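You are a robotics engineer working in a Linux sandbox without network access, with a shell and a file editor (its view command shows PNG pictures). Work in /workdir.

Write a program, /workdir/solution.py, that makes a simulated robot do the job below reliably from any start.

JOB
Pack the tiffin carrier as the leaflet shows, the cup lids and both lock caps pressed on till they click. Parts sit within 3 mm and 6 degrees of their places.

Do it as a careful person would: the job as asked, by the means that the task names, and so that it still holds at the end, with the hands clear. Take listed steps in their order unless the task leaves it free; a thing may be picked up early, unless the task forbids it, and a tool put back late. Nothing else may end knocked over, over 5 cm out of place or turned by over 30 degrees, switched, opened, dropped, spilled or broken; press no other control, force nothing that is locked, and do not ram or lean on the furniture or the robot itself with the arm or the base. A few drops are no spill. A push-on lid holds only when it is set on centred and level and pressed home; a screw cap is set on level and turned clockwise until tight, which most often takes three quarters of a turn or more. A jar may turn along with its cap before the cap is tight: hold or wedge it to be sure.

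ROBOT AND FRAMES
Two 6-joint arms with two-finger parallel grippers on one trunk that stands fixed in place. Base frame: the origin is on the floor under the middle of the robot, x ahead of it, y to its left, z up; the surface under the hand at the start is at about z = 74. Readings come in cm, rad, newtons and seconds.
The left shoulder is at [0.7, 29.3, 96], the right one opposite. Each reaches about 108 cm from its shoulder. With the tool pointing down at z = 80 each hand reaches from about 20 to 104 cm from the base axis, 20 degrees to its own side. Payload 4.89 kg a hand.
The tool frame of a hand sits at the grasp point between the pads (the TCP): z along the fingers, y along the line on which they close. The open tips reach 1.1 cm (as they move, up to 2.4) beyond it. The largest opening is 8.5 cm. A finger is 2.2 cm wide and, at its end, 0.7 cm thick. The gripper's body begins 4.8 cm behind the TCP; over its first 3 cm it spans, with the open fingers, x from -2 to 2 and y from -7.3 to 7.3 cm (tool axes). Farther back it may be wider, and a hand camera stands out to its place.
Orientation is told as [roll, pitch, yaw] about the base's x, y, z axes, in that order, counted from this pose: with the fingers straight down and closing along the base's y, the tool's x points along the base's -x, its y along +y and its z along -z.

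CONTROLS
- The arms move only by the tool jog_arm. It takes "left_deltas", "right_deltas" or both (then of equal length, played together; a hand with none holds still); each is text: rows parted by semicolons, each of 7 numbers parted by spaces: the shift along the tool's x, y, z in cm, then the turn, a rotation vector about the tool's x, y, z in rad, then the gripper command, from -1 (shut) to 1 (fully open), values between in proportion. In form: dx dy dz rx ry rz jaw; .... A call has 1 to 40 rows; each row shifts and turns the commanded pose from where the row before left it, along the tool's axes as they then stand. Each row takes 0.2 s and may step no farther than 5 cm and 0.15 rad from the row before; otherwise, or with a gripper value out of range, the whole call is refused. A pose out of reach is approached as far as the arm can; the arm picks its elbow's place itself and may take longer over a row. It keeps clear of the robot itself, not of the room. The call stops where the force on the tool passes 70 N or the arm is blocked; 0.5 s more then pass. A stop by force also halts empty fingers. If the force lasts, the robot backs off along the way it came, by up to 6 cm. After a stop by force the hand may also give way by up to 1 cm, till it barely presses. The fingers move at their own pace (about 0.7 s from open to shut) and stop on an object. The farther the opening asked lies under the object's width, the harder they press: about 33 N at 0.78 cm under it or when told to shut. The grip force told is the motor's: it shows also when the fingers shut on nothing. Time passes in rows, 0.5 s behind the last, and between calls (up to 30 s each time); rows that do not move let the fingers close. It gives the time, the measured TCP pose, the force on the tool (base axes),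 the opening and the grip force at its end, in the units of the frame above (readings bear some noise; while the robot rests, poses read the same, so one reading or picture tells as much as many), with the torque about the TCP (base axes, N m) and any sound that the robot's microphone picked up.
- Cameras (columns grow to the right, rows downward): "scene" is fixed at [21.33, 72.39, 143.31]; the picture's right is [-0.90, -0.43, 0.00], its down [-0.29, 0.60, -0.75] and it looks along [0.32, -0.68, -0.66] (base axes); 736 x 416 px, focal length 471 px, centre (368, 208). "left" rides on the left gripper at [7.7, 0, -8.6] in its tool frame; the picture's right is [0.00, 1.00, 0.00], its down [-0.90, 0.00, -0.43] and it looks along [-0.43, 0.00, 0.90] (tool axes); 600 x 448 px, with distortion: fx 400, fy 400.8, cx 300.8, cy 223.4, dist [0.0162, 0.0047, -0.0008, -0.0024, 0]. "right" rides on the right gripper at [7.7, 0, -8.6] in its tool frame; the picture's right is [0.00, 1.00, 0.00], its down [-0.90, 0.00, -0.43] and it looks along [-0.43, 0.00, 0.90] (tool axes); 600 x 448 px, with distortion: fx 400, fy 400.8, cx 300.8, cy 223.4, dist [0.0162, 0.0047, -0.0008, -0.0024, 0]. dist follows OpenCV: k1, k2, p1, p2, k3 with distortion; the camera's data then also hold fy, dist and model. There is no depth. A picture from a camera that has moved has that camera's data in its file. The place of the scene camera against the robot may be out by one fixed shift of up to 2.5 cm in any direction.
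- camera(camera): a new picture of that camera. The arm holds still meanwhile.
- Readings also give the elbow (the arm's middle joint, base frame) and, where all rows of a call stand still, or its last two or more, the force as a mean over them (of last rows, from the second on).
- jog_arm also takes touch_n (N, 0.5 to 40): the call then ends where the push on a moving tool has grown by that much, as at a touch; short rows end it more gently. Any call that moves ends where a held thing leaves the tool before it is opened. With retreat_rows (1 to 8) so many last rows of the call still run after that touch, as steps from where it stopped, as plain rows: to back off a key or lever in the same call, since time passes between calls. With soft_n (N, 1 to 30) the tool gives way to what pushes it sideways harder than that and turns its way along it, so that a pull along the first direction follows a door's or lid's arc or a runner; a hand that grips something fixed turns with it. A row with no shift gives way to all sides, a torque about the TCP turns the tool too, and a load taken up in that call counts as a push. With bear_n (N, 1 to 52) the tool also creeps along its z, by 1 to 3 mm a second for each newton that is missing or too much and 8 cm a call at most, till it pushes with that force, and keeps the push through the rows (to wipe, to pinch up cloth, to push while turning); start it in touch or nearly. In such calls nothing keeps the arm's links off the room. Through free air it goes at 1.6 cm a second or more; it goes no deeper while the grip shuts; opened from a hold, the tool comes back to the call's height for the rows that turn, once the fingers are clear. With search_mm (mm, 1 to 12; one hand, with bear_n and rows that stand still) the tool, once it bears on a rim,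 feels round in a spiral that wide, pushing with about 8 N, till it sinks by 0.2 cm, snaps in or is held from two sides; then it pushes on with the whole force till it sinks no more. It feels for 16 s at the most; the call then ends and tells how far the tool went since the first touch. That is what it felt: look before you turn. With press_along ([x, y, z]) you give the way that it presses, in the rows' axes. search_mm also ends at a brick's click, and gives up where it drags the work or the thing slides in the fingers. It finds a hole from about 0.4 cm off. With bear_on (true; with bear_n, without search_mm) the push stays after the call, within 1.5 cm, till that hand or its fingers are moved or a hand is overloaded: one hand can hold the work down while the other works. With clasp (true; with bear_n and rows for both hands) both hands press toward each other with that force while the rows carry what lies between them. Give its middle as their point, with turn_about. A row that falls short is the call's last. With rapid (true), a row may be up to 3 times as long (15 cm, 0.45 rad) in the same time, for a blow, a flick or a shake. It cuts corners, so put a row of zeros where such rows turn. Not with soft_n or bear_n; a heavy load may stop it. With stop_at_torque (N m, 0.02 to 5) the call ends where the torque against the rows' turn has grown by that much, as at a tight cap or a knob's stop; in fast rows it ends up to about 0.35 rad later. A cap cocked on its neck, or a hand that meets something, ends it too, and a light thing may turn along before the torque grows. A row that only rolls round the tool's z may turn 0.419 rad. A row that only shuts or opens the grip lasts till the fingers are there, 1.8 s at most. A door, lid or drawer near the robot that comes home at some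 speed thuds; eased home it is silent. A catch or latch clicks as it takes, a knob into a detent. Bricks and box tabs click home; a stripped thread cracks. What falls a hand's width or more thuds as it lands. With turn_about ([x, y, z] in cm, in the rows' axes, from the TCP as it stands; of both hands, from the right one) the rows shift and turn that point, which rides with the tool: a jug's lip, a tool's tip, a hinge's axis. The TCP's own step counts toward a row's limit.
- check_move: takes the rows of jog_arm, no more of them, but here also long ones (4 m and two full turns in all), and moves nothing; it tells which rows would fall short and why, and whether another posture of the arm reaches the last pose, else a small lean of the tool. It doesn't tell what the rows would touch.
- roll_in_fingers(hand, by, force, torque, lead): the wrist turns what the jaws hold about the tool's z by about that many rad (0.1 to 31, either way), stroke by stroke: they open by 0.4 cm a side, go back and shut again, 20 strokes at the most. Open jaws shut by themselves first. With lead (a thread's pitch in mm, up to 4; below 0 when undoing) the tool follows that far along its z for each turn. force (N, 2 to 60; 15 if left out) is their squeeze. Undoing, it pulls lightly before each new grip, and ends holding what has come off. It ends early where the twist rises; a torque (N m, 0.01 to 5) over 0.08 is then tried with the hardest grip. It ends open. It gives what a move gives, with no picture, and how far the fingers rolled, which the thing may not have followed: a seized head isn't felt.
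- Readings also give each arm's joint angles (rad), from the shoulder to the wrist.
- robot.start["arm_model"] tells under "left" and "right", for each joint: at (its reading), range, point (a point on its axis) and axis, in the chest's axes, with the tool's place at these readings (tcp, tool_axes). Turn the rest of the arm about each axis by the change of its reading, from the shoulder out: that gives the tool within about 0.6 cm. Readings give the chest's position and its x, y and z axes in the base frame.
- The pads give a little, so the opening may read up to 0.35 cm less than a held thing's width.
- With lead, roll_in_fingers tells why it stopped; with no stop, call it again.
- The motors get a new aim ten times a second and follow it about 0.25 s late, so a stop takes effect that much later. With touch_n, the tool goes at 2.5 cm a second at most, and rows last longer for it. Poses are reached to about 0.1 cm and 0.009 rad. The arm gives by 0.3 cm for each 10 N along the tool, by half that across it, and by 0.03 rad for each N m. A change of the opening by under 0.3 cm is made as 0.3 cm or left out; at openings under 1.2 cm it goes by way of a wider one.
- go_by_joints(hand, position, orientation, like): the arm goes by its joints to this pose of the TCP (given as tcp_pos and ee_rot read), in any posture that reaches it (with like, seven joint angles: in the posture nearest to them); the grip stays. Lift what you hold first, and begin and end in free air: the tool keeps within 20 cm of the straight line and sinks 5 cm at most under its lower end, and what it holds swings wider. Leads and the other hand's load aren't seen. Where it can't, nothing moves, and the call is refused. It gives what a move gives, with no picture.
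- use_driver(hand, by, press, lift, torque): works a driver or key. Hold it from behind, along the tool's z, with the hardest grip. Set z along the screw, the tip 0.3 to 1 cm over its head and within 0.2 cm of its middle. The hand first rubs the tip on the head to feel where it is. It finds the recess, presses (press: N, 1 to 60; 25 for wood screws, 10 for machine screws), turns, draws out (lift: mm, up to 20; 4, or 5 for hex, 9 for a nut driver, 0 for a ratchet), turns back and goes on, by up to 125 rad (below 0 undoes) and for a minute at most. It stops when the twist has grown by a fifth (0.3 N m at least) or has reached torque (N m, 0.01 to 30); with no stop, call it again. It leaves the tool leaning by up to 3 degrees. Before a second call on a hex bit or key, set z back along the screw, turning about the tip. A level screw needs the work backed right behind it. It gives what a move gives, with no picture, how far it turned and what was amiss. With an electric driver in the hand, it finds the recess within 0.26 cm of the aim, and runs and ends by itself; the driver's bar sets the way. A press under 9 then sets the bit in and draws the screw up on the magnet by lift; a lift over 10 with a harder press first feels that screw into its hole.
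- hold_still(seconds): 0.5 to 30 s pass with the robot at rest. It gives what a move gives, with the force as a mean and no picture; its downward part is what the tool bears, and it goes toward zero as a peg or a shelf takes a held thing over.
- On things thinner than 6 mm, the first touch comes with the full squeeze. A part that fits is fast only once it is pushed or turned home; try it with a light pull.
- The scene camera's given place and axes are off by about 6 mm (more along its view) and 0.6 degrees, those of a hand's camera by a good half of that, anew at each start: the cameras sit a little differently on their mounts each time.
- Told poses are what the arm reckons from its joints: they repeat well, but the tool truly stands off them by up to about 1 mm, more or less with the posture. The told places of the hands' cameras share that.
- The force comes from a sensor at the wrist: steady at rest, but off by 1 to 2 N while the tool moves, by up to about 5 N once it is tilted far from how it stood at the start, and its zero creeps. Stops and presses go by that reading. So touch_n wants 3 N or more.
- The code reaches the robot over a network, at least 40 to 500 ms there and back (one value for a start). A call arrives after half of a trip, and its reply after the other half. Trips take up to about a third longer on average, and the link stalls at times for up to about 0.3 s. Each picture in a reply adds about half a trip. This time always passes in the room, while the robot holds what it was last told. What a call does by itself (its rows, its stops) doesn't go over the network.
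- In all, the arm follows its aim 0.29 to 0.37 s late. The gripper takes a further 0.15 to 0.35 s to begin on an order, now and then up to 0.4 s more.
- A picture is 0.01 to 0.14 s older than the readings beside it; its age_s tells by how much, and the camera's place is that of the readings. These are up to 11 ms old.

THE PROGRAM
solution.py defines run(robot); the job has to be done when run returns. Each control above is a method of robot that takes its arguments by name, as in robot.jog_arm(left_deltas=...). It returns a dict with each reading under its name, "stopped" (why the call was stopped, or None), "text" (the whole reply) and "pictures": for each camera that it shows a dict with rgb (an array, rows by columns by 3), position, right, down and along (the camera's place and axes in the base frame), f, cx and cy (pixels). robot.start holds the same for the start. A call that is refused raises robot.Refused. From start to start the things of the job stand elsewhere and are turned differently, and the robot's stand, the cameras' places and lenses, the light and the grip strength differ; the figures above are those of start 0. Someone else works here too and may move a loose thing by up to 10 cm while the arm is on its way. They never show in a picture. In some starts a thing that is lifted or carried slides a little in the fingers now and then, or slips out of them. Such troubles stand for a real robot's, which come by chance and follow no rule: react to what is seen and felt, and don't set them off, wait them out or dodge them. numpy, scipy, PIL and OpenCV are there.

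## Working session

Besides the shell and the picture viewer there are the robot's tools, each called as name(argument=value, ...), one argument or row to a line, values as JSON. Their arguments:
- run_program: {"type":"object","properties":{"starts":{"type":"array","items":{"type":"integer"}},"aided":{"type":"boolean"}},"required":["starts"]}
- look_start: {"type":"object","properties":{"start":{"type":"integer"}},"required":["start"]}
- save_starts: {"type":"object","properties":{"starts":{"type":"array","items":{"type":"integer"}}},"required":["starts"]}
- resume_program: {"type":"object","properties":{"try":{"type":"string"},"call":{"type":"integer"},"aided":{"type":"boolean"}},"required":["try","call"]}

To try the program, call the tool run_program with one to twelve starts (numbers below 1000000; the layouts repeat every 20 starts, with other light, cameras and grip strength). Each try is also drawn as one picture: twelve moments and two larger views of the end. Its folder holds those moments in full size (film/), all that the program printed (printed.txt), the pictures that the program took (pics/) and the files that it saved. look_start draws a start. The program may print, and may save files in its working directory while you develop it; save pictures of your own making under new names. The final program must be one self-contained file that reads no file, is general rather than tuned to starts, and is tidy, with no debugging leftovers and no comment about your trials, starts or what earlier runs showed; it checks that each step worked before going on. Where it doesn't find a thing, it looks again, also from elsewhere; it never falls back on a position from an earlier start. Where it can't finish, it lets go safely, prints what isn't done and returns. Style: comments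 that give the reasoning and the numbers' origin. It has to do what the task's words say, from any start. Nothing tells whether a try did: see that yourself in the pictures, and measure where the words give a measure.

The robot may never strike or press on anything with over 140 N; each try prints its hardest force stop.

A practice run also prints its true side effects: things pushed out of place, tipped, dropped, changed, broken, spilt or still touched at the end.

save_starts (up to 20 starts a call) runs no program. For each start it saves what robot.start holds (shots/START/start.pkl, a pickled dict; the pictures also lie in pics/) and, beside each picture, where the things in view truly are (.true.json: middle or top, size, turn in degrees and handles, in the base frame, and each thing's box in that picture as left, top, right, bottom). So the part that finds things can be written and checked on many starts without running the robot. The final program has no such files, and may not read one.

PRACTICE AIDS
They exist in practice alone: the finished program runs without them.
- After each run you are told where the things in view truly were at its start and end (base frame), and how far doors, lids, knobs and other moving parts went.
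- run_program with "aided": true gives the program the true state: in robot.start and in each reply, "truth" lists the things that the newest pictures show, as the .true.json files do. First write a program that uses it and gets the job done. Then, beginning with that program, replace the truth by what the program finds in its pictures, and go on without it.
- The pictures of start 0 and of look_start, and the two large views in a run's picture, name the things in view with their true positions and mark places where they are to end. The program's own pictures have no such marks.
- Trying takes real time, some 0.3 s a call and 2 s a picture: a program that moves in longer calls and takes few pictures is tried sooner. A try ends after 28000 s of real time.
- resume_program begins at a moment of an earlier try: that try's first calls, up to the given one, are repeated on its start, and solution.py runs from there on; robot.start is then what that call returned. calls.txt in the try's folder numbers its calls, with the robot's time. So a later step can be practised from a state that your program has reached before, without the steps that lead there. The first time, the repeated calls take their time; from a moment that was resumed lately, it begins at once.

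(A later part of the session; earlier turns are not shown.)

```bash
cd /workdir; cat src/60_bench*
```

```text
# ---------------------------------------------------------------------------- knowing where things are

class Carrier(Kind):
    """The frame with all that is packed so far, as one model made of what shows on top."""

    name, distance = "carrier", 29
    least_shown = 0.12  # a load hides most of it

    def __init__(self, packed):
        top = [part for part in packed if part.kind.threaded or part.kind is FRAME][-1]
        self.height = 2 * moved(top.seat, top.kind.middle)[2]
        self.whole, self.pieces = [top], np.zeros((0, 7))
        lids = [part for part in packed if part.kind in (COVER, HANDLE)]
        if lids or top is not packed[-1]:  # the tier's floor, or its rim too, is covered
            tier = [part for part in packed if part.kind in TIERS][-1]
            self.whole = lids
            # In the shadow of a held tier the navy rim stands out only by its colour.
            rim = edge(Tier.rim[:, :3], WARM)
            if top.kind not in (HANDLE, CAP):  # the handle's sleeves hide the eyes
                self.pieces = self.seated(tier, Tier.eyes if lids else np.vstack([rim, Tier.eyes]))

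    @staticmethod
    def seated(part, edges):
        return np.c_[moved(part.seat, edges[:, :3]), edges[:, 3:6] @ part.seat[:3, :3].T, edges[:, 6]]

    def edges(self, eye):
        return np.vstack([self.pieces] + [self.seated(part, part.kind.edges(moved(inverse(part.seat), eye)))
                                          for part in self.whole])


class Bench:
    """The two arms and the map of the work place, and all the ways of looking that keep it true."""

    def __init__(self, robot):
        self.arms = [Arm(robot, side) for side in ("left", "right")]
        self.board = Part(Board(), upright((70, 0, TABLE)))  # a stand-in until the first survey
        self.leaflet, self.pins, self.to_come = [], [], []
        self.parts, self.packed = [], []
        self.carrier_seen_by = None
        self.strays = {}  # the kinds of which one went astray, each with a height at which it may lie
        self.mirages = []  # finds that a close look did not bear out

    @property
    def frame(self):
        return self.packed[0]

    @property
    def top_tier(self):
        return next((part for part in self.packed[::-1] if part.kind in TIERS), None)

    def loose(self, kind):
        return [part for part in self.parts if part.kind is kind and part.seat is None]

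    def in_carrier(self, kind, place):
        middle = moved(place, kind.middle)
        return (length(middle[:2] - self.frame.pose[:2, 3]) < ROD_X + 1
                and middle[2] > self.frame.pose[2, 3] + 0.7 + kind.middle[2])

    def room(self, arm, opening=None, without=None):
        """What the arm meets as it is, or, with an opening, what the bare hand would meet."""
        things = [part for part in self.parts + self.leaflet + self.pins + self.to_come
                  if part not in (without, arm.load)]
        if opening is None:
            return Room(arm.side, self.board, things, arm.opening, arm.load, arm.hold)
        return Room(arm.side, self.board, things, opening)

    # ---- moving about

    def route(self, arm, goal):
        # Any loose thing may have been moved unseen, so the way leads over the tallest of them:
        # the bare frame, and later the handle.
        tallest = ROD_TOP if len(self.packed) < 2 else HANDLE.height
        return self.room(arm).route(arm.aim, goal, BOARD + tallest + 1.5)

    def park(self, arm):
        """Out of the other arm's way, high up in front of the arm's own shoulder."""
        spot = shift(40, PARKED_Y * (1 if arm.side == "left" else -1), 110) @ DOWN
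        if length(arm.aim[:3, 3] - spot[:3, 3]) > 1:
            self.travel(arm, spot, alone=False)

    def travel(self, arm, goal, alone=True):
        for other in self.arms:
            if alone and other is not arm:
                self.park(other)
        route = self.route(arm, goal)
        if route is None:
            raise Setback(f"the {arm.side} hand finds no free way")
        arm.move(*route, step=3.0 if arm.load else 4.5)

    def set_fingers(self, arm, opening):
        """Opens or shuts the empty hand, higher up if its fingers would meet something where it is."""
        if opening != arm.opening:
            rooms = [self.room(arm, width) for width in np.linspace(arm.opening, opening, 3)]
            column = np.array([rooms[0].lifted(raised(arm.aim, up), 0, 80.7) for up in range(0, 22, 3)])
            level = np.argmax(np.min([room.gaps(column) for room in rooms], axis=0) > 0.6)
            if level:
                self.travel(arm, column[level])
            arm.grip(opening)

    def view(self, arm, target, distance, dislike, without=None):
        """Takes a picture from the free viewpoint that is least disliked.

        dislike(direction, tool) is a cost in degrees; the direction points from the target to the eye.
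        """
        self.set_fingers(arm, FULL_OPENING)  # out of the picture's middle
        room = self.room(arm)
        screens = np.vstack([part.shell for part in self.parts if part is not without]) - target
        screens = screens[(screens[:, 2] > 1) & (length(screens, axis=1) < distance)]
        options = []
        for yaw, pitch, extra in itertools.product(range(-180, 180, 20), (-36, -24, -12, 0, 11, 21), (0, 4, 9)):
            tool = arm.viewpoint(target, distance + extra, yaw, pitch)
            direction = unit(moved(tool, arm.mount[:3, 3]) - target)
            in_the_way = (length(np.cross(screens, direction), axis=1) < 2.5).sum() if without else 0
            swing = math.degrees(length(untwist(inverse(arm.aim) @ tool)[3:]))
            options.append((dislike(direction, tool) + 2 * extra + swing / 12 + min(in_the_way, 40), tool))
        options.sort(key=lambda option: option[0])
        tools = np.array([tool for _, tool in options])
        for tool in tools[reachable(arm.side, tools)]:
            if room.gaps(tool[None])[0] > 1.5 and self.route(arm, tool):
                self.travel(arm, tool)
                return arm.shoot()
        raise Setback(f"the {arm.side} hand finds no place to look from")

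    def view_twice(self, arm, target, distance, part=None, apart=40):
        """One picture from above and one from aside, which together give height and tilt.

        A part that lies on its side is best seen from where its top faces.
        """
        face = part.pose[:3, 2] * (1, 1, 0) if part and part.kind is not CAP else np.zeros(3)
        first = self.view(arm, target, distance, lambda way, _: angle_between(way, UP), part)
        second = self.view(arm, target, distance, lambda way, _: (
            abs(angle_between(way, first.eye - target) - apart) + angle_between(way, UP) / 4 - 60 * way @ face), part)
        return [first, second]

    # ---- the whole table

    def sweep(self, yaw=0):
        """Overlapping pictures from 46 cm, by each arm of its half of the table."""
        shots = []
        for arm, sign in zip(self.arms, (1, -1)):
            self.set_fingers(arm, FULL_OPENING)
            for x, y, pitch in ((60, 2, 12), (60, 26, 12), (60, 50, 12), (82, 50, 0), (82, 26, 0), (82, 2, 0)):
                tool = arm.viewpoint((x, sign * y, BOARD), 46, sign * yaw, pitch)
                self.travel(arm, self.room(arm).lifted(tool, 0))
                shots.append(arm.shoot())
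        return shots

    def is_taken(self, kind, place):
        """True far off the board, on the leaflet, whose drawings mimic the parts, and where a known part stands."""
        leeway = 40 if kind in self.strays else 22
        if (abs(moved(inverse(self.board.pose), place[:3, 3])[:2]) > np.divide(Board.size, 2) + leeway).any():
            return True
        for leaflet in self.leaflet:
            behind, aside, _ = moved(inverse(leaflet.pose), place[:3, 3])
            if behind > -2.5 and abs(aside) < 22 + behind:
                return True
        if kind in self.strays:  # it may have fallen into or onto another part
            return any(length(part.middle - moved(place, kind.middle)) < 1.3 for part in self.parts + self.mirages)
        return any(length(part.shell[:, :2] - place[:2, 3], axis=1).min() < 1.0
                   or gap_between(part.pose, place) < min(part.kind.radius, part.kind.distance / 5)
                   for part in self.parts if part.shell[:, 2].max() > place[2, 3] + 0.3)

    def missing(self, kind):
        return kind.count - sum(part.kind is kind for part in self.parts)

    def add_missing(self, kinds, shots):
        """Puts on the map what the pictures show of these kinds.

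        Sunlight washes a colour out and shade blends it with the table's, so till the parts are
        found for sure, the limits are also tried narrower and wider. Such finds count for less.
        """
        found = collections.defaultdict(list)
        rounds = ((0, 0.75), (-0.05, 0.7), (0.07, 0.7), (0.14, 0.65), (0.22, 0.5))
        for (leeway, least), kind in itertools.product(rounds, kinds):
            lies = [(BOARD, 0)]
            if kind in self.strays:
                lies = itertools.product({BOARD, self.strays[kind]}, range(len(kind.rests)))
            if self.missing(kind):
                found[kind] += [(score - abs(leeway), place) for floor, way in lies
                                for score, place in detect(kind, shots, self.is_taken, floor, way, leeway)]
            for score, place in sorted(found[kind], key=lambda result: -result[0]):
                if score > least and self.missing(kind) and not self.is_taken(kind, place):
                    self.parts.append(Part(kind, place))

    def map_out(self, shots, kinds):
        """Makes the map anew: the board, the leaflet and the parts of these kinds."""
        # In any light the board is redder than the table, by 5 on that channel's scale.
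        contrast, place = find_rectangle(self.board.kind, shots, BOARD, lambda shot: shot.channels[RED].clip(-2, 5) / 5,
                                         lambda points: np.ones(len(points)))
        if contrast < 0.2:
            raise Setback("the work board was not found")
        self.board.pose = fit(self.board.kind, place, shots, spread(2, 2, 0, 0, 0, 3))[0]
        # Its known colour then tells each camera's tint. The redder half of the samples is bare board.
        spots = moved(self.board.pose, list(itertools.product(range(-16, 17), range(-43, 44), [1])))
        for arm in self.arms:
            seen = np.vstack([sample(shot.tinted, shot.project(spots))[shot.shows(spots), :2]
                              for shot in shots if shot.arm is arm])
            redness = seen @ (1, -1)
            arm.tint = np.median(seen[redness > np.median(redness)], axis=0) - Board.colour

        def behind_board(points):
            behind, aside, _ = moved(inverse(self.board.pose), points).T
            return (behind > 16) & (behind < 38) & (abs(aside) < 40)

        contrast, place = find_rectangle(Leaflet(), shots, TABLE, lambda shot: shot.mask(Leaflet.colour), behind_board)
        self.leaflet = [Part(Leaflet(), place)] if contrast > 0.25 else []
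        self.parts = []
        self.add_missing(kinds, shots)

    def calibrate(self, arm):
        """Finds how the camera truly sits on the hand, which is some millimetres off what is told.

        A tier is seen from all sides; only the true mount lets one pose of it fit every picture.
        """
        home = np.array([70, 15 if arm.side == "left" else -15, BOARD])
        tiers = sorted((part for part in self.parts if part.kind in TIERS), key=lambda part: length(part.middle - home))
        for tier in tiers * 2:
            shots, felt = [], []
            for yaw, pitch in ((0, 21), (0, -24), (-80, 0), (-140, 11), (80, 0), (140, 11)):
                wish = arm.viewpoint(tier.middle, 27, yaw, pitch)
                shots.append(self.view(arm, tier.middle, 27, lambda _, tool: 3 * math.degrees(
                    length(untwist(inverse(wish) @ tool)[3:]))))
                felt.append(np.array(arm.reading("tcp_pos")))
            # The told camera and the told TCP differ by the told mount and by one fixed shift.
            turned = np.vstack([np.c_[shot.tool[:3, :3], np.eye(3)] for shot in shots])
            apart = np.concatenate([shot.told[:3, 3] - tcp for shot, tcp in zip(shots, felt)])
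            arm.mount[:3, 3] = np.linalg.lstsq(turned, apart, rcond=None)[0][:3]
            start = fit(tier.kind, tier.pose, shots[:1], LEVEL, (30, 15, 8))[0]
            start = fit_any_yaw(tier.kind, start, shots[0], LEVEL)[0]
            place, change = start, np.r_[np.zeros(6), untwist(arm.correction)]
            for reach in (24, 16, 12, 8, 5, 3, 2, 2):
                matches = [Match(shot, tier.kind, place, reach) for shot in shots]
                levers = np.vstack([np.c_[m.levers(start), -m.levers(m.shot.camera)] for m in matches])
                change += robust_step(matches, levers, reach, np.r_[FREE, spread(0.5, 0.5, 0.5, 0.5, 0.5, 0.5)], change)
                place, arm.correction = start @ twist(change[:6]), twist(change[6:])
            if min(agreement([Match(shot, tier.kind, place, 3)]) for shot in shots) > 0.5:
                return
            arm.correction = np.eye(4)
        raise Setback(f"the {arm.side} camera could not be calibrated")

    def survey(self):
        """Maps the big parts, calibrates the cameras on one of them, and then maps everything."""
        shots = self.sweep()
        self.map_out(shots, (*TIERS, FRAME, COVER))
        for arm in self.arms[::-1]:
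            self.calibrate(arm)
        self.map_out(shots, KINDS)
        for kind in KINDS:
            self.search(kind)
        self.packed = self.loose(FRAME)
        self.frame.seat = np.eye(4)
        self.set_carrier(FRAME.levelled(self.frame.pose))

    def search(self, kind, arm=None, near=None):
        """Looks for the parts of a kind that are not on the map: near a point, then all over from three sides."""
        if near is not None:
            self.add_missing([kind], self.view_twice(arm, near, kind.distance + 16, apart=25))
        for yaw in (-50, 50, 0):
            if self.missing(kind):
                self.add_missing(KINDS, self.sweep(yaw))
        if self.missing(kind):
            self.mirages = []
            raise Setback(f"a {kind.name} is nowhere to be seen")

    # ---- single parts

    def measure(self, part, shots):
        """The pose of a part from close pictures, or None where it isn't there."""
        kind, reaches = part.kind, (24, 14, 8, 5, 3, 2)
        for shot in shots:
            shot.tier = None if kind.threaded else self.top_tier
        place, score = fit(kind, part.pose, shots, FREE, reaches)
        if score < 0.85:  # a part that is tipped or turned can mislead a fit that starts from the old pose
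            middle, yaw = moved(place, kind.middle), kind.rest_of(place)[1]
            guesses = [place, *tipped(kind, kind.levelled(place))]
            for way in range(len(kind.rests)):
                rough = [fit(kind, kind.centred(way, at, yaw), shots, spread(3, 3, 2, 0, 0, 0), reaches[:3])[0]
                         for at in (middle, part.middle)] + [kind.resting(way, (*middle[:2], BOARD), yaw)]
                rough = [fit_any_yaw(kind, guess, shots[0], LEVEL)[0] for guess in rough]
                # Lying on its side, it looks much the same from above either way round.
                guesses += rough + [spun(kind, guess, 180) for guess in rough if way == 1]
            place, _ = best_fit(kind, guesses, shots, FREE, len(guesses), reaches[1:])
        place, score = settled(kind, place, shots)
        twin = any(other.kind is kind and length(other.middle - moved(place, kind.middle)) < 1.3
                   for other in self.packed)
        return place if score > 0.58 and not twin else None

    def find(self, arm, part):
        """Brings a loose part's pose up to date and gives the pictures. If it is gone, it is searched for."""
        kind = part.kind
        for farther in (0, 4):
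            shots = self.view_twice(arm, part.middle, kind.distance + farther, part)
            place = self.measure(part, shots)
            if place is not None:
                break
        else:
            self.parts.remove(part)
            self.mirages += [part] * (kind in self.strays)
            self.strays[kind] = part.middle[2] - kind.middle[2] if self.in_carrier(kind, part.pose) else BOARD
            self.search(kind, arm, part.middle)
            raise Setback(f"the {kind.name} was not where it was expected")
        part.pose = place
        if kind in (CUP, LID) and is_reversed(kind, place, shots):
            part.pose = settled(kind, place @ kind.resting(2), shots)[0]
        if kind is CAP and not self.faces_bore(arm, part):  # its outline hardly tells its ends apart
            part.pose = settled(CAP, place @ turn("z", 180), shots)[0]
        part.pose = raised(part.pose, self.sunk(part))
        return shots

    def sunk(self, part):
        """How deep a part seems to lie in the board or the table, as a camera may err by 3 mm along its view."""
        points = moved(part.pose, part.kind.body)
        over_board = (abs(moved(inverse(self.board.pose), points)[:, :2]) < np.divide(Board.size, 2) - 0.4).all(1)
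        return np.clip((np.where(over_board, BOARD, TABLE) - points[:, 2]).max(), 0, 0.3)

    def faces_bore(self, arm, cap):
        """Whether the bore is at the end at which the cap's pose has it. Seen from 42 degrees aside, it is dark."""
        axis = cap.pose[:3, 0]
        if cap.middle[2] > self.frame.pose[2, 3] + ROD_TOP - 0.9:  # only a rod holds it so high
            return axis[2] > 0
        shot = self.view(arm, cap.middle, 14, lambda way, _: angle_between(way, UP) + 3 * min(
            abs(angle_between(way, sign * axis) - 42) for sign in (-1, 1)), cap)
        from_behind = np.dot(shot.eye - cap.middle, axis) > 0
        end = cap.pose @ turn("z", 180 * from_behind)
        end = fit(CAP, end, [shot], spread(0.3, 0.3, 0.1, 0, 0, 3), (14, 8, 5, 3))[0]
        bore, face = (sample(shot.colours, shot.project(moved(end @ CAP.lying, lathe(rings, count=12))))[:, 2]
                      for rings in ([(0.08, 0), (0.16, 0), (0.24, 0)], [(0.62, 0)]))
        # The bore has a fifth of the brass's brightness at most, the closed end about as much.
        return (np.percentile(bore, 25) < 0.45 * np.median(face)) != from_behind

    # ---- the carrier

    def set_carrier(self, place):
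        for part in self.packed:
            part.pose = place @ part.seat

    def fit_carrier(self, shots, doubt, reaches=(12, 8, 5, 3, 2)):
        """Updates the carrier's pose where the pictures bear it out. Gives their agreement."""
        place, score = fit(Carrier(self.packed), self.frame.pose, shots, doubt, reaches)
        if score > 0.58:
            self.set_carrier(place)
        return score

    def seat_on_rods(self, arm, tier, seat):
        """How a tier really sits, within its 1.4 mm of play on the rods, by two slanting pictures at right angles."""
        place = shift(*(tier.pose[:2, 3] - self.frame.pose[:2, 3])) @ self.frame.pose @ seat
        shots, taken = [], np.zeros(3)
        for _ in range(2):  # along a diagonal, both rods have the board behind them
            shots.append(self.view(arm, moved(place, (0, 0, 5)), 25, lambda way, _: (
                abs(angle_between(way, UP) - 40) + 30 * np.ptp(abs(way @ place[:3, :2])) + 100 * abs(way @ taken)
            ), tier))
            taken = unit((shots[0].eye - tier.middle) * (1, 1, 0))
        place = fit(tier.kind, place, shots, spread(0.3, 0.3, 0.3, 0, 0, 2), (8, 5, 3, 2))[0]
        rods = Rods(seat[2, 3] + 5.5)  # from where they are clear of the tier's eyes
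        self.set_carrier(fit(rods, place @ inverse(seat), shots, spread(0.1, 0.1, 0, 0, 0, 0.6), (5, 3, 2, 2))[0])
        return inverse(self.frame.pose) @ place

    def find_carrier(self, arm):
        """Measures the carrier with the arm that will load it, as the two arms differ by up to 2 mm."""
        carrier = Carrier(self.packed)
        for distance in (carrier.distance, carrier.distance + 12, carrier.distance):
            shots = self.view_twice(arm, moved(self.frame.pose, carrier.middle), distance)
            if self.fit_carrier(shots, spread(3, 3, 0.5, 0, 0, 20), (24, 14, 8, 5, 3, 2)) > 0.58:
                self.carrier_seen_by = arm
                return
            # It may have been moved by up to 10 cm.
            guesses = [shift(x, y) @ self.frame.pose for x, y in itertools.product(range(-12, 13, 2), repeat=2)]
            place = best_fit(carrier, guesses, shots[:1], LEVEL, 12, (16, 12, 8, 5))[0]
            place, score = fit_any_yaw(carrier, place, shots[0], LEVEL)
            if score > 0.58:  # of the two ways round, take the one that keeps the filled seats filled
                self.set_carrier(place @ turn("z", 0 if place[:3, 0] @ self.frame.pose[:3, 0] > 0 else 180))
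        raise Setback("the carrier was not found")
```

```bash
cd /workdir; sed -n 1,290p src/70_job*
```

```text
# ---------------------------------------------------------------------------- the job

# The leaflet's steps after the frame, in its order, with each part's place in the frame's axes.
# The frame's plate is 1.3 high, each tier adds 4.7 and has a floor of 0.5.
STEPS = (
    (GREEN_TIER, [shift(z=1.3)]),
    (CUP, [shift(x, y, 1.8) for x, y in CUP_SEATS]),
    (LID, [shift(x, y, 3.8) for x, y in CUP_SEATS]),
    (CREAM_TIER, [shift(z=6.0)]),
    (ROTI, [shift(0, y, 6.5) for y in (-2.5, 2.5)]),
    (PINK_TIER, [shift(z=10.7)]),
    (VADAI, [shift(x, y, 11.2) for x, y in VADAI_SEATS]),
    (COVER, [shift(z=15.3)]),
    (HANDLE, [shift(z=15.3)]),
    (CAP, [shift(x, 0, 17.6) @ inverse(CAP.lying) for x in (-ROD_X, ROD_X)]),
)

FARTHEST = 87  # with the frame farther than this from both shoulders, the planner can't reach every seat

Stance = collections.namedtuple("Stance", "cost tool opening")
Plan = collections.namedtuple("Plan", "cost arm part grasp pick put key")
NO_STANCE = Stance(math.inf, None, None)


class Packer(Bench):
    """Carries out the leaflet's steps."""

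    def __init__(self, robot):
        super().__init__(robot)
        self.failures = collections.Counter()  # by a plan's key, so that a new try goes about it differently
        self.carries = collections.Counter()   # how often each part was put in

    # ---- planning

    def rise(self, kind, place):
        """How far a part has to go straight up from a place before it is free to travel."""
        if not self.in_carrier(kind, place):
            return 5.0
        return max(5.0, self.frame.pose[2, 3] + ROD_TOP + 0.7 - moved(place, kind.shell)[:, 2].min())

    def stances(self, arm, part, place, plays=None):
        """For each of the kind's grasps, the best way to hold the part at a place and to open by one of these plays."""
        kind, rise = part.kind, self.rise(part.kind, place)
        plays = plays or (kind.play, 0.45, 0.25)
        room = functools.lru_cache(None)(lambda opening: self.room(arm, opening, part))
        stances = []
        for grasp in kind.grasps():
            best = NO_STANCE
            for tool in (place @ spin @ grasp.tool for spin in kind.spins()):
                # Shut, the hand goes straight up or down; level pads bear the weight best.
                shut = room(grasp.width).strain(tool, rise) / 2 + 5 * abs(tool[2, 1])
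                for play in plays:
                    cost, opening = shut + 6 * max(0, min(0.6, plays[0]) - play), grasp.width + 2 * play
                    if cost < best.cost:
                        cost += room(opening).strain(tool, rise, backed)
                    if cost < best.cost:
                        best = Stance(cost, tool, opening)
            stances.append(best)
        return stances

    def puts(self, arm, part, goal):
        """The stances at a seat. Inside a tier the fingers open by little, lest they shove it along its wall."""
        kind = part.kind
        has_twin = kind is ROTI and any(other.kind is ROTI for other in self.packed)
        return self.stances(arm, part, raised(goal, kind.drop_beside_twin if has_twin else kind.drop),
                            None if kind.threaded else (0.35, 0.25))

    def combine(self, arm, part, picks, puts):
        return min((Plan(grasp.cost + pick.cost + put.cost + 1.5 * self.failures[arm, part, number],
                         arm, part, grasp, pick, put, (arm, part, number))
                    for number, (grasp, pick, put) in enumerate(zip(part.kind.grasps(), picks, puts))),
                   key=lambda plan: plan.cost)

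    def plan(self, arms, parts, goal):
        """The cheapest way for one of the arms to carry one of the parts straight to the goal."""
        plans = []
        for arm in arms:
            puts = self.puts(arm, parts[0], goal)
            plans += [self.combine(arm, part, self.stances(arm, part, part.pose), puts) for part in parts]
        return min(plans, key=lambda plan: plan.cost + (plan.arm is not self.carrier_seen_by))

    def pick_cost(self, part):
        return min(grasp.cost + stance.cost for arm in self.arms
                   for grasp, stance in zip(part.kind.grasps(), self.stances(arm, part, part.pose)))

    def free_places(self, part, way):
        """Places on the board with room for the fingers and the part as it lies in this way; the handiest first."""
        kind = part.kind
        half = np.divide(Board.size, 2) - (3.5 if kind in TIERS else kind.radius + 0.5)  # a tier may overhang the edge
        spots = moved(self.board.pose, [(x, y, 1.0) for x in np.arange(-half[0], half[0], 3)
                                        for y in np.arange(-half[1], half[1], 3)])
        berth = circle(ROD_X + 2, middle=self.frame.pose[:2, 3])  # keeps the hand's body off the full carrier
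        others = np.vstack([berth] + [other.shell for other in self.parts + self.pins if other is not part])[:, :2]
        for spot in sorted(spots, key=lambda spot: length(spot[:2] - (55, 0))):
            for yaw in range(0, 360 if way % 2 or kind is CAP else kind.spin, 45):
                place = kind.resting(way, spot, yaw)
                room = length(others[:, None] - moved(place, kind.shell[::3])[:, :2], axis=2).min()
                if room > 2.5 and gap_between(place, self.frame.pose) > ROD_X + 2:
                    yield place

    def plan_relay(self, part, goal):
        """A carry to a free place on the board, from where the part can go to the goal or be righted further."""
        def cheapest(starts, ends):
            return min(map(self.combine, self.arms, [part] * 2, starts, ends), key=lambda plan: plan.cost)

        kind, best, best_cost = part.kind, None, math.inf
        now = kind.rest_of(part.pose)[0]
        picks = [self.stances(arm, part, part.pose) for arm in self.arms]
        puts = [self.puts(arm, part, goal) for arm in self.arms]
        # What leans on something may have to be laid down first.
        leans = angle_between(part.pose[:3, 2], kind.levelled(part.pose)[:3, 2]) > 25 and len(kind.rests) > 1
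        for way in sorted({kind.righted[now], now, 1 if leans else now}):
            places = (place for place in self.free_places(part, way) if way != now or gap_between(place, part.pose) > 4)
            for tried, place in zip(range(32), places):
                there = [self.stances(arm, part, place) for arm in self.arms]
                first, second = cheapest(picks, there), cheapest(there, puts)
                if way and second.cost > TOO_HARD:
                    righted = kind.resting(kind.righted[way], (*place[:2, 3], BOARD), kind.rest_of(place)[1])
                    second = cheapest(there, [self.stances(arm, part, righted) for arm in self.arms])
                if first.cost + second.cost < best_cost:
                    best, best_cost = first, first.cost + second.cost
                if best and best_cost - best.grasp.cost < 8 + tried / 2:
                    break
            if best:
                return best
        raise Setback(f"no hand can bring the {kind.name} to its place")

    # ---- picking and placing

    def take_hold(self, plan):
        """Closes the fingers on the part. Gives how far they then have to rise."""
        arm, part, kind = plan.arm, plan.part, plan.part.kind
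        hold, rise = inverse(plan.grasp.tool), self.rise(kind, part.pose)
        self.set_fingers(arm, plan.pick.opening)
        self.travel(arm, backed(plan.pick.tool, rise))
        if rise > 5:
            arm.move(backed(plan.pick.tool, 5), step=2.0)
        # A last look: from here the hand only goes straight down, so little of the arm's error is left.
        place, score = fit(kind, plan.pick.tool @ hold, [arm.shoot()], spread(0.3, 0.3, 0, 0, 0, 2))
        if score < 0.55:
            raise Setback(f"the {kind.name} is no longer under the hand")
        part.pose, tool = place, place @ plan.grasp.tool
        arm.move(backed(tool, 4.5), step=1.0)
        try:
            if arm.feel_to(tool) > 0.3:
                raise Setback(f"the fingers met something on their way to the {kind.name}")
            if not arm.close_on(kind, plan.grasp.width):
                raise Setback(f"the fingers did not get hold of the {kind.name}")
        except Setback:
            self.let_go(arm, plan.pick.opening, rise)
            raise
        arm.load, arm.hold = part, hold
        return rise

    def pick(self, plan):
        arm, part = plan.arm, plan.part
        rise = self.take_hold(plan)
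        if part.kind is HANDLE and not self.pins:
            self.pins = [Part(Pins(), part.pose)]
        arm.move(raised(part.pose @ plan.grasp.tool, rise), step=1.0)
        if part.kind.soft:  # so light a grip may have left it behind unfelt
            self.check_hold(arm)

    def let_go(self, arm, opening, rise):
        if arm.load:
            arm.load.pose, arm.load = arm.aim @ arm.hold, None
        arm.grip(opening)
        arm.follow(arm.path_to(backed(arm.aim, 3), 0.6))
        arm.move(backed(arm.aim, rise - 3), step=2.0)

    def check_hold(self, arm):
        """Sees how the part sits in the fingers, where it may have slid. Gives the picture."""
        shot, kind = arm.shoot(), arm.load.kind
        pads = upright(moved(shot.tool, (0, moved(arm.hold, kind.middle)[1], tip_reach(arm.width) - 0.8)),
                       yaw_of(shot.tool @ turn("z", 90)) - 90)

        def slid(slack):
            guesses = [raised(pads @ turn("y", swing) @ inverse(pads) @ shot.tool @ arm.hold, -down)
                       for down in (0, 0.5, 1.0) for swing in {-slack[4], 0, slack[4]}]
            return best_fit(kind, guesses, [shot], spread(*slack), 3, (24, 14, 8, 5, 3, 2), pads)

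        # One picture tells a tilt only to some degrees, and a like part behind can mimic one,
        # so a tilt has to fit well and clearly better than none.
        place, score = slid(np.multiply(kind.slack, (1, 1, 1, 0, 0, 1)))
        tilted, tilted_score = slid(kind.slack)
        if tilted_score > max(score + 0.1, 0.7):
            place, score = tilted, tilted_score
        if score < 0.35:
            if arm.holds(kind):
                raise Setback(f"the {kind.name} is not seen in the fingers")
            raise Slipped(f"the {kind.name} is not in the fingers")
        arm.hold = inverse(shot.tool) @ place
        shot.hide(moved(place, kind.body))
        return shot

    def sight_seat(self, shot, kind, seat):
        """A seat's pose, by a picture that is taken over it with the load in the hand."""
        if kind is CAP:  # the handle has 2 mm of play on the rods, so it tells too little of the rod's tip
            offset = rod_tip_offset(shot, moved(self.frame.pose, (*moved(seat, CAP.middle)[:2], ROD_TOP)))
            if offset is not None:
                return shift(*offset) @ self.frame.pose @ seat
        # A carrier that is elsewhere gives under 0.4. The cover may hide it altogether, and
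        # then its place as measured before the pick has to do.
        if (self.fit_carrier([shot], spread(0.15, 0.15, 0, 0, 0, 0.7)) < 0.42
                and Match(shot, Carrier(self.packed), self.frame.pose, 3).enough_shown):
            raise Setback("the carrier is not seen under the hand")
        return self.frame.pose @ seat

    def hover(self, arm, seat, rise):
        """Holds the load straight over a seat, by what the pictures there show of both. Gives the seat's pose."""
        place = self.frame.pose @ seat
        for _ in range(3):
            tool = raised(place @ inverse(arm.hold), rise)
            if gap_between(tool, arm.aim) > 3:
                self.travel(arm, tool)
            else:
                arm.move(tool, step=1.5)
            place = self.sight_seat(self.check_hold(arm), arm.load.kind, seat)
            off = untwist(inverse(arm.aim) @ raised(place @ inverse(arm.hold), rise))
            if length(off[:3]) < 0.4 and length(off[3:]) < 0.06:
                break
        return place

    def put_in(self, plan):
        """Sets the load into its seat in the carrier and lets go."""
        arm, kind = plan.arm, plan.part.kind
        seat = inverse(self.frame.pose) @ plan.put.tool @ inverse(plan.grasp.tool)
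        high = self.rise(kind, self.frame.pose @ seat)
        low = high if kind.threaded else min(high, 5.5)
        # A cup has only 1.1 mm of play in its ring; where it meets the ring, it is tried all round.
        for nudge in [(0, 0, 0)] * 2 + list(circle(0.3 if kind.threaded else 0.15, count=6)[[0, 3, 1, 4, 2, 5]]):
            tool = shift(*nudge) @ self.hover(arm, seat, low) @ inverse(arm.hold)
            arm.move(raised(tool, low - 0.1), step=1.0)
            if self.lower(arm, tool, seat):
                self.let_go(arm, plan.put.opening, high)
                return
            arm.move(raised(tool, low), step=0.7)
        raise Setback(f"the {kind.name} does not go into its place")

    @staticmethod
    def lower(arm, tool, seat):
        """Takes the load down to its seat. False where something stops it on the way."""
        kind = arm.load.kind
        deeper = 0.0 if kind.drop else 0.3  # what is set down by touch is aimed a little into its seat
        if kind.eye is None:
            # A ring stops a cup 7 mm too high, a rim a lid 10 mm. An unpressed lid rests up to 5 mm high.
            return arm.feel_to(raised(tool, -deeper)) < (0.38 if kind.drop else deeper + 0.56)
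        # Slowly over the rods' pointed tips. Once 3 mm of them are in, a firmer push lets them guide it.
        left = arm.feel_to(raised(tool, ROD_TOP - 0.9 - moved(seat, kind.eye)[2]))
        if kind is CAP and 0 < left < 0.85:
            # The narrow bore catches on the tip when it is 1 mm off. Stirred by as much, it slides on.
            arm.bear([shift(*point) @ arm.aim for point in 2 * list(circle(0.1, count=8))], 6, -UP)
            arm.ease_off(0.3)
            return arm.aim[2, 3] < tool[2, 3] + 0.55
        return left < 0.65 and arm.feel_to(raised(tool, -deeper), 6.0) < deeper + 0.75

    def put_down(self, arm, place, opening):
        """Sets the load down by touch at a pose of it on the board, or where it was taken."""
        rise = self.rise(arm.load.kind, place)
        self.travel(arm, raised(place @ inverse(arm.hold), rise))
        try:
            self.check_hold(arm)
        except Slipped:
            raise
        except Setback:
            pass  # set down by touch, it comes to no harm wherever it is in the fingers
        tool = place @ inverse(arm.hold)
        arm.move(raised(tool, rise - 0.1), step=1.0)
        arm.feel_to(raised(tool, -0.15 if arm.load.kind.soft else -0.3))
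        self.let_go(arm, opening, rise)

    def unload(self, arm, opening):
        """Frees the hand: back where the load was taken, else at a free place, else straight down."""
        room = self.room(arm, opening, arm.load)
        places = self.free_places(arm.load, arm.load.kind.rest_of(arm.load.pose)[0])
        elsewhere = (place for place in itertools.islice(places, 60) if room.strain(place @ inverse(arm.hold), 5) < 5)
        for place in itertools.chain([arm.load.pose], itertools.islice(elsewhere, 3)):
            try:
                return self.put_down(arm, place, opening)
            except Slipped:
                raise
            except Setback:
                if not arm.load:
                    raise
        height = moved(arm.aim @ arm.hold, arm.load.kind.body)[:, 2].min() - TABLE
        arm.feel_to(raised(arm.aim, -height))
        self.let_go(arm, opening, max(5, height))

    def carry(self, plan):
```

```bash
cd /workdir; sed -n 291,560p src/70_job*
```

```text
        """Picks and places a part. Whatever goes wrong, the hand ends empty."""
        arm, part = plan.arm, plan.part
        goal = plan.put.tool @ inverse(plan.grasp.tool)
        try:
            try:
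                self.pick(plan)
                if self.in_carrier(part.kind, goal):
                    self.put_in(plan)
                    self.carries[part] += 1
                else:
                    self.put_down(arm, goal, plan.put.opening)
            except Setback as trouble:
                self.failures[plan.key] += 1
                if arm.load and not isinstance(trouble, Slipped):
                    self.unload(arm, plan.pick.opening)
                raise
        except Slipped:
            place = part.kind.levelled(arm.aim @ arm.hold)
            floor = goal[2, 3] - part.kind.drop if self.in_carrier(part.kind, place) else BOARD
            self.let_go(arm, plan.grasp.width + 0.5, max(5, BOARD + ROD_TOP + 3 - arm.aim[2, 3]))
            part.pose = raised(place, floor - place[2, 3])
            self.find(arm, part)  # before anything else, or a hand might run into it
            raise

    # ---- checking and pressing

    def goals(self, kind, seat):
        """Where a part belongs. Food has one place by the frame and one by its tier as that really sits."""
        if kind.threaded:
            return [self.frame.pose @ seat]
        in_tier = self.top_tier.pose @ raised(seat, -self.top_tier.seat[2, 3])
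        if kind is LID:
            cups = [part.pose for part in self.packed if part.kind is CUP]
            in_tier[:2, 3] = min(cups, key=lambda cup: gap_between(cup, in_tier))[:2, 3]
        return [in_tier, self.frame.pose @ seat] if kind in (ROTI, VADAI) else [in_tier]

    def goal(self, kind, seat):
        """Half way between the part's places."""
        goals = self.goals(kind, seat)
        return goals[0] @ twist(untwist(inverse(goals[0]) @ goals[-1]) / 2)

    def sits(self, part, seat):
        """Whether a part, as last measured, is at its place: within 3 mm and 6 degrees, less a margin."""
        kind, goal = part.kind, self.goal(part.kind, seat)
        aside = max(length((part.middle - moved(place, kind.middle))[:2]) for place in self.goals(kind, seat))
        swing = min(math.degrees(length(untwist(inverse(goal @ spin) @ part.pose)[3:])) for spin in kind.spins())
        if kind is CAP:  # till it is pressed, it may lean on its rod by twice as much
            swing = angle_between(part.pose[:3, 0], goal[:3, 0]) / 2
        elif kind is VADAI:  # down in its ring it can only lie flat, and its outline hardly tells a tilt
            swing = 0
        elif kind.spin < 180:
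            swing = angle_between(part.pose[:3, 2], goal[:3, 2])
        if swing > 5 or abs(part.middle - moved(goal, kind.middle))[2] > 0.4:
            return False
        if kind.threaded:  # so near, only the rods or the rim can hold it this high, and the frame may have slid
            return aside < (0.5 if kind is COVER else 0.9)
        # The measure scatters by 0.35 mm. Its margin is given up only where setting the part anew can't help.
        return aside < 0.23 or aside < 0.31 and (
            kind in (CUP, LID) or self.carries[part] > 3 or self.plan(self.arms, [part], goal).cost > TOO_HARD)

    def check(self, arm, part, seat):
        shots = self.find(arm, part)
        if not self.in_carrier(part.kind, part.pose):
            return False
        if not part.kind.threaded:
            self.fit_carrier(shots, spread(0.3, 0.3, 0.3, 0, 0, 2))
        return self.sits(part, seat)

    def press_stance(self, arm, part, top, opening, rise):
        """The best way for an arm to set its fingertips on a point."""
        room, best = self.room(arm, opening, part), NO_STANCE
        for yaw, lean in itertools.product(range(0, 360, 15), range(-24, 25, 6)):
            tool = shift(*top) @ turn("z", yaw) @ edge_pinch((0, 0, 0), opening, lean)
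            cost = abs(lean) / 4 + 3 * (lean != 0)  # flat fingertips keep it level
            if cost < best.cost:
                cost += room.strain(tool, rise)
            if cost < best.cost:
                best = Stance(cost, tool, opening)
        return best

    def reach_over(self, arm, part, top, opening, rise):
        """Brings fingertips to 12 mm over a point on a part. Gives their arm and its tool's pose at the point."""
        stances = {other: self.press_stance(other, part, top, opening, rise) for other in self.arms}
        arm = min(stances, key=lambda other: stances[other].cost + 2 * (other is not arm) + self.failures[other, part])
        self.failures[arm, part] += 1
        tool = stances[arm].tool
        if tool is None:
            raise Setback(f"no hand can press on the {part.kind.name}")
        self.set_fingers(arm, opening)
        self.travel(arm, raised(tool, rise))
        arm.move(raised(tool, 1.2), step=1.5)
        return arm, tool

    def coax(self, arm, part, goal):
        """Drags a part that lies askew in a tier toward its place, by fingertips that rest on it."""
        way, rise = (moved(goal, part.kind.middle) - part.middle) * (1, 1, 0), self.rise(part.kind, part.pose)
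        arm, tool = self.reach_over(arm, part, (*part.middle[:2], part.shell[:, 2].max()), 2.0, rise)
        if arm.feel_to(raised(tool, -1.5), 3.0):
            arm.bear(arm.path_to(shift(*unit(way) * min(1.5, length(way))) @ arm.aim, 0.1), 3, -UP)
        arm.ease_off(rise)

    def press(self, arm, part):
        """Presses a lid or a cap with the fingertips, harder and harder, till it clicks."""
        if part.kind is LID:
            top, opening, rise, push = part.middle + (0, 0, 0.8), 2.0, self.rise(LID, part.pose), -UP
        else:  # the rods stand outside the frame's foot, so the push aims inward or it would tip the frame
            top, opening, rise = part.middle + (0, 0, 1.05), 0.0, 2.0
            push = unit(-UP + 0.15 * unit((self.frame.pose[:3, 3] - top) * (1, 1, 0)))
        arm, tool = self.reach_over(arm, part, top, opening, rise)
        arm.clicked = False
        if 0 < arm.feel_to(raised(tool, -0.6)) < 1.1:
            # Under a fingertip's edge a cap cocks on its rod. Rocked by 2.5 mm, it passes through level.
            touch, sideways = arm.aim, tool[:3, 0] * (1, 1, 0) * 0.25 * (abs(tool[2, 0]) > 0.05)
            rocking = [shift(*sideways * math.sin(angle)) @ touch for angle in np.linspace(0, 2 * math.pi, 17)]
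            for force, rows in itertools.product((14, 24, 34, 43, 52), ([touch] * 6, rocking)):
                if not arm.clicked and (rows is not rocking or sideways.any()):
                    arm.bear(rows, force, push)
        arm.ease_off(3.5)  # the arm has given by up to 2.5 cm
        arm.shoot()
        arm.move(raised(tool, rise), step=2.0)
        if not arm.clicked:
            raise Setback(f"the {part.kind.name} did not click")

    # ---- the steps

    @staticmethod
    def overhangs(part, shell, height, inset):
        """Whether a part reaches in over another's outline by this much, above a height."""
        hull = cv2.convexHull(shell[:, :2].astype(np.float32))
        return any(cv2.pointPolygonTest(hull, (x, y), True) > inset for x, y, z in part.shell.tolist() if z > height)

    def gets_hemmed_in(self, part):
        """Whether a part that stands by the bare frame will be hard to take once the tiers are stacked on that."""
        if len(self.packed) > 1 or length(part.shell[:, :2] - self.frame.pose[:2, 3], axis=1).min() > ROD_X + 5:
            return False
        earlier = itertools.takewhile(lambda step: step[0] is not part.kind, STEPS)
        self.to_come = [Part(kind, self.frame.pose @ seats[0]) for kind, seats in earlier if kind in TIERS]
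        cost, self.to_come = self.pick_cost(part), []
        return cost > max(10, self.pick_cost(part) + 3)

    def make_way(self, arm, part, goal):
        """Sets aside the loose parts that a part would hit on its way up or down. Gives whether there were any."""
        others = [(other, seats[0]) for kind, seats in STEPS if kind is not part.kind for other in self.loose(kind)]
        for other, seat in others:
            if (self.overhangs(other, moved(goal, part.kind.shell), goal[2, 3], -0.3)
                    or self.overhangs(other, part.shell, part.middle[2] + 0.6, 0.2) or self.gets_hemmed_in(other)):
                self.find(arm, other)
                self.carry(self.plan_relay(other, self.frame.pose @ seat))
                return True
        return False

    def draw_near(self, arm, tier):
        """Slides the carrier nearer by its first tier, if it stands too far off to be filled. Gives whether it did."""
        def excess(step):
            return min(length((self.frame.pose[:3, 3] + step - at)[:2]) for at in SHOULDERS.values()) - FARTHEST

        if excess(0) < 0:
            return False
        plan = self.plan([arm], [tier], tier.pose)
        if plan.cost > TOO_HARD:
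            return False
        moving = np.vstack([self.frame.shell, tier.shell, circle(2, middle=plan.pick.tool[:2, 3])])
        others = KDTree(np.vstack([part.shell for part in self.parts if part not in (tier, self.frame)])[:, :2])
        free = [step for way in circle(0.5, count=24) for step in itertools.takewhile(
            lambda step: others.query((moving + step)[:, :2])[0].min() > 1, np.outer(range(1, 21), way))]
        step = min(free + [np.zeros(3)], key=lambda step: length(step) + 4 * max(0, excess(step) + 1.5))
        if length(step) < 1:
            return False
        rise = self.take_hold(plan)
        try:
            arm.feel_to(shift(*step) @ arm.aim, 12.0)  # it slides at 3 N
        finally:
            self.set_carrier(arm.aim @ arm.hold @ inverse(tier.pose) @ self.frame.pose)
            self.let_go(arm, plan.pick.opening, rise)
        return True

    def attempt(self, kind, seat):
        """One try at filling a seat. False where it only brought the part within reach."""
        self.search(kind)
        # A part that lies amiss in the carrier is in the way of any other, and a wide one hides the carrier.
        amiss = [part for part in self.loose(kind) if self.in_carrier(kind, part.pose)]
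        hidden = amiss and kind in (*TIERS, COVER)
        cost, arm, part, *_ = self.plan(self.arms, amiss or self.loose(kind), self.goal(kind, seat))
        if cost > TOO_HARD:  # perhaps only by the rough pose, so the nearer arm takes a close look
            arm = self.arms[int(part.pose[1, 3] < 0)]
        elif self.carrier_seen_by is not arm and not hidden:
            self.find_carrier(arm)
        if not self.check(arm, part, seat):
            goal = self.goal(kind, seat)
            if self.make_way(arm, part, goal):
                return False
            plan = self.plan([arm], [part], goal)
            if plan.cost > TOO_HARD or self.carrier_seen_by is not arm:
                if amiss and not kind.threaded and self.pick_cost(part) == math.inf:
                    self.coax(arm, part, goal)
                elif hidden or self.plan(self.arms, [part], goal).cost > TOO_HARD:
                    self.carry(self.plan_relay(part, goal))
                return False
            self.carry(plan)
            if not self.check(arm, part, seat):
                raise Setback(f"the {kind.name} does not sit right")
        if kind is GREEN_TIER and self.draw_near(arm, part):
            return False
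        if kind in (LID, CAP):
            self.press(arm, part)
        if kind in TIERS:
            seat = self.seat_on_rods(arm, part, seat)
        elif kind in (COVER, HANDLE):  # from now on they are what shows of the carrier
            self.set_carrier(shift(*(part.pose[:2, 3] - self.frame.pose[:2, 3])) @ self.frame.pose)
        part.seat = seat if kind.threaded else inverse(self.frame.pose) @ part.pose
        part.pose = self.frame.pose @ part.seat
        self.packed.append(part)
        return True

    def fill(self, kind, seat):
        """Tries till a seat is filled and checked."""
        patience = 16
        while patience > 0:
            try:
                if self.attempt(kind, seat):
                    return
            except Setback as trouble:
                print(f"Trying again: {trouble}.")
                self.carrier_seen_by = None
            patience -= 6 if self.missing(kind) else 1  # the whole table has then been searched in vain
        raise Setback(f"the {kind.name} could not be packed")

    def recheck(self, kind, seats):
        """Goes over the food that went in first once more, as a later piece may have pushed it aside."""
        for part, seat in zip([part for part in self.packed if part.kind is kind], seats[:-1]):
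            self.packed.remove(part)
            part.seat = None
            self.fill(kind, seat)

    def stand_clear(self):
        for arm in self.arms:
            try:
                self.park(arm)
            except Setback as trouble:
                print(f"Not parked: {trouble}.")


def run(robot):
    """Does the job, or lets go and prints what is left of it."""
    packer = Packer(robot)
    try:
        packer.survey()
        for kind, seats in STEPS:
            for seat in seats:
                packer.fill(kind, seat)
            if kind in (ROTI, VADAI):
                packer.recheck(kind, seats)
        print("The tiffin carrier is packed.")
    except Setback as trouble:
        done = collections.Counter(part.kind for part in packer.packed)
        left = [f"{kind.count - done[kind]} {kind.name}" for kind, _ in STEPS if done[kind] < kind.count]
        print(f"Giving up: {trouble}. Not packed: {', '.join(left)}.")
    packer.stand_clear()
```

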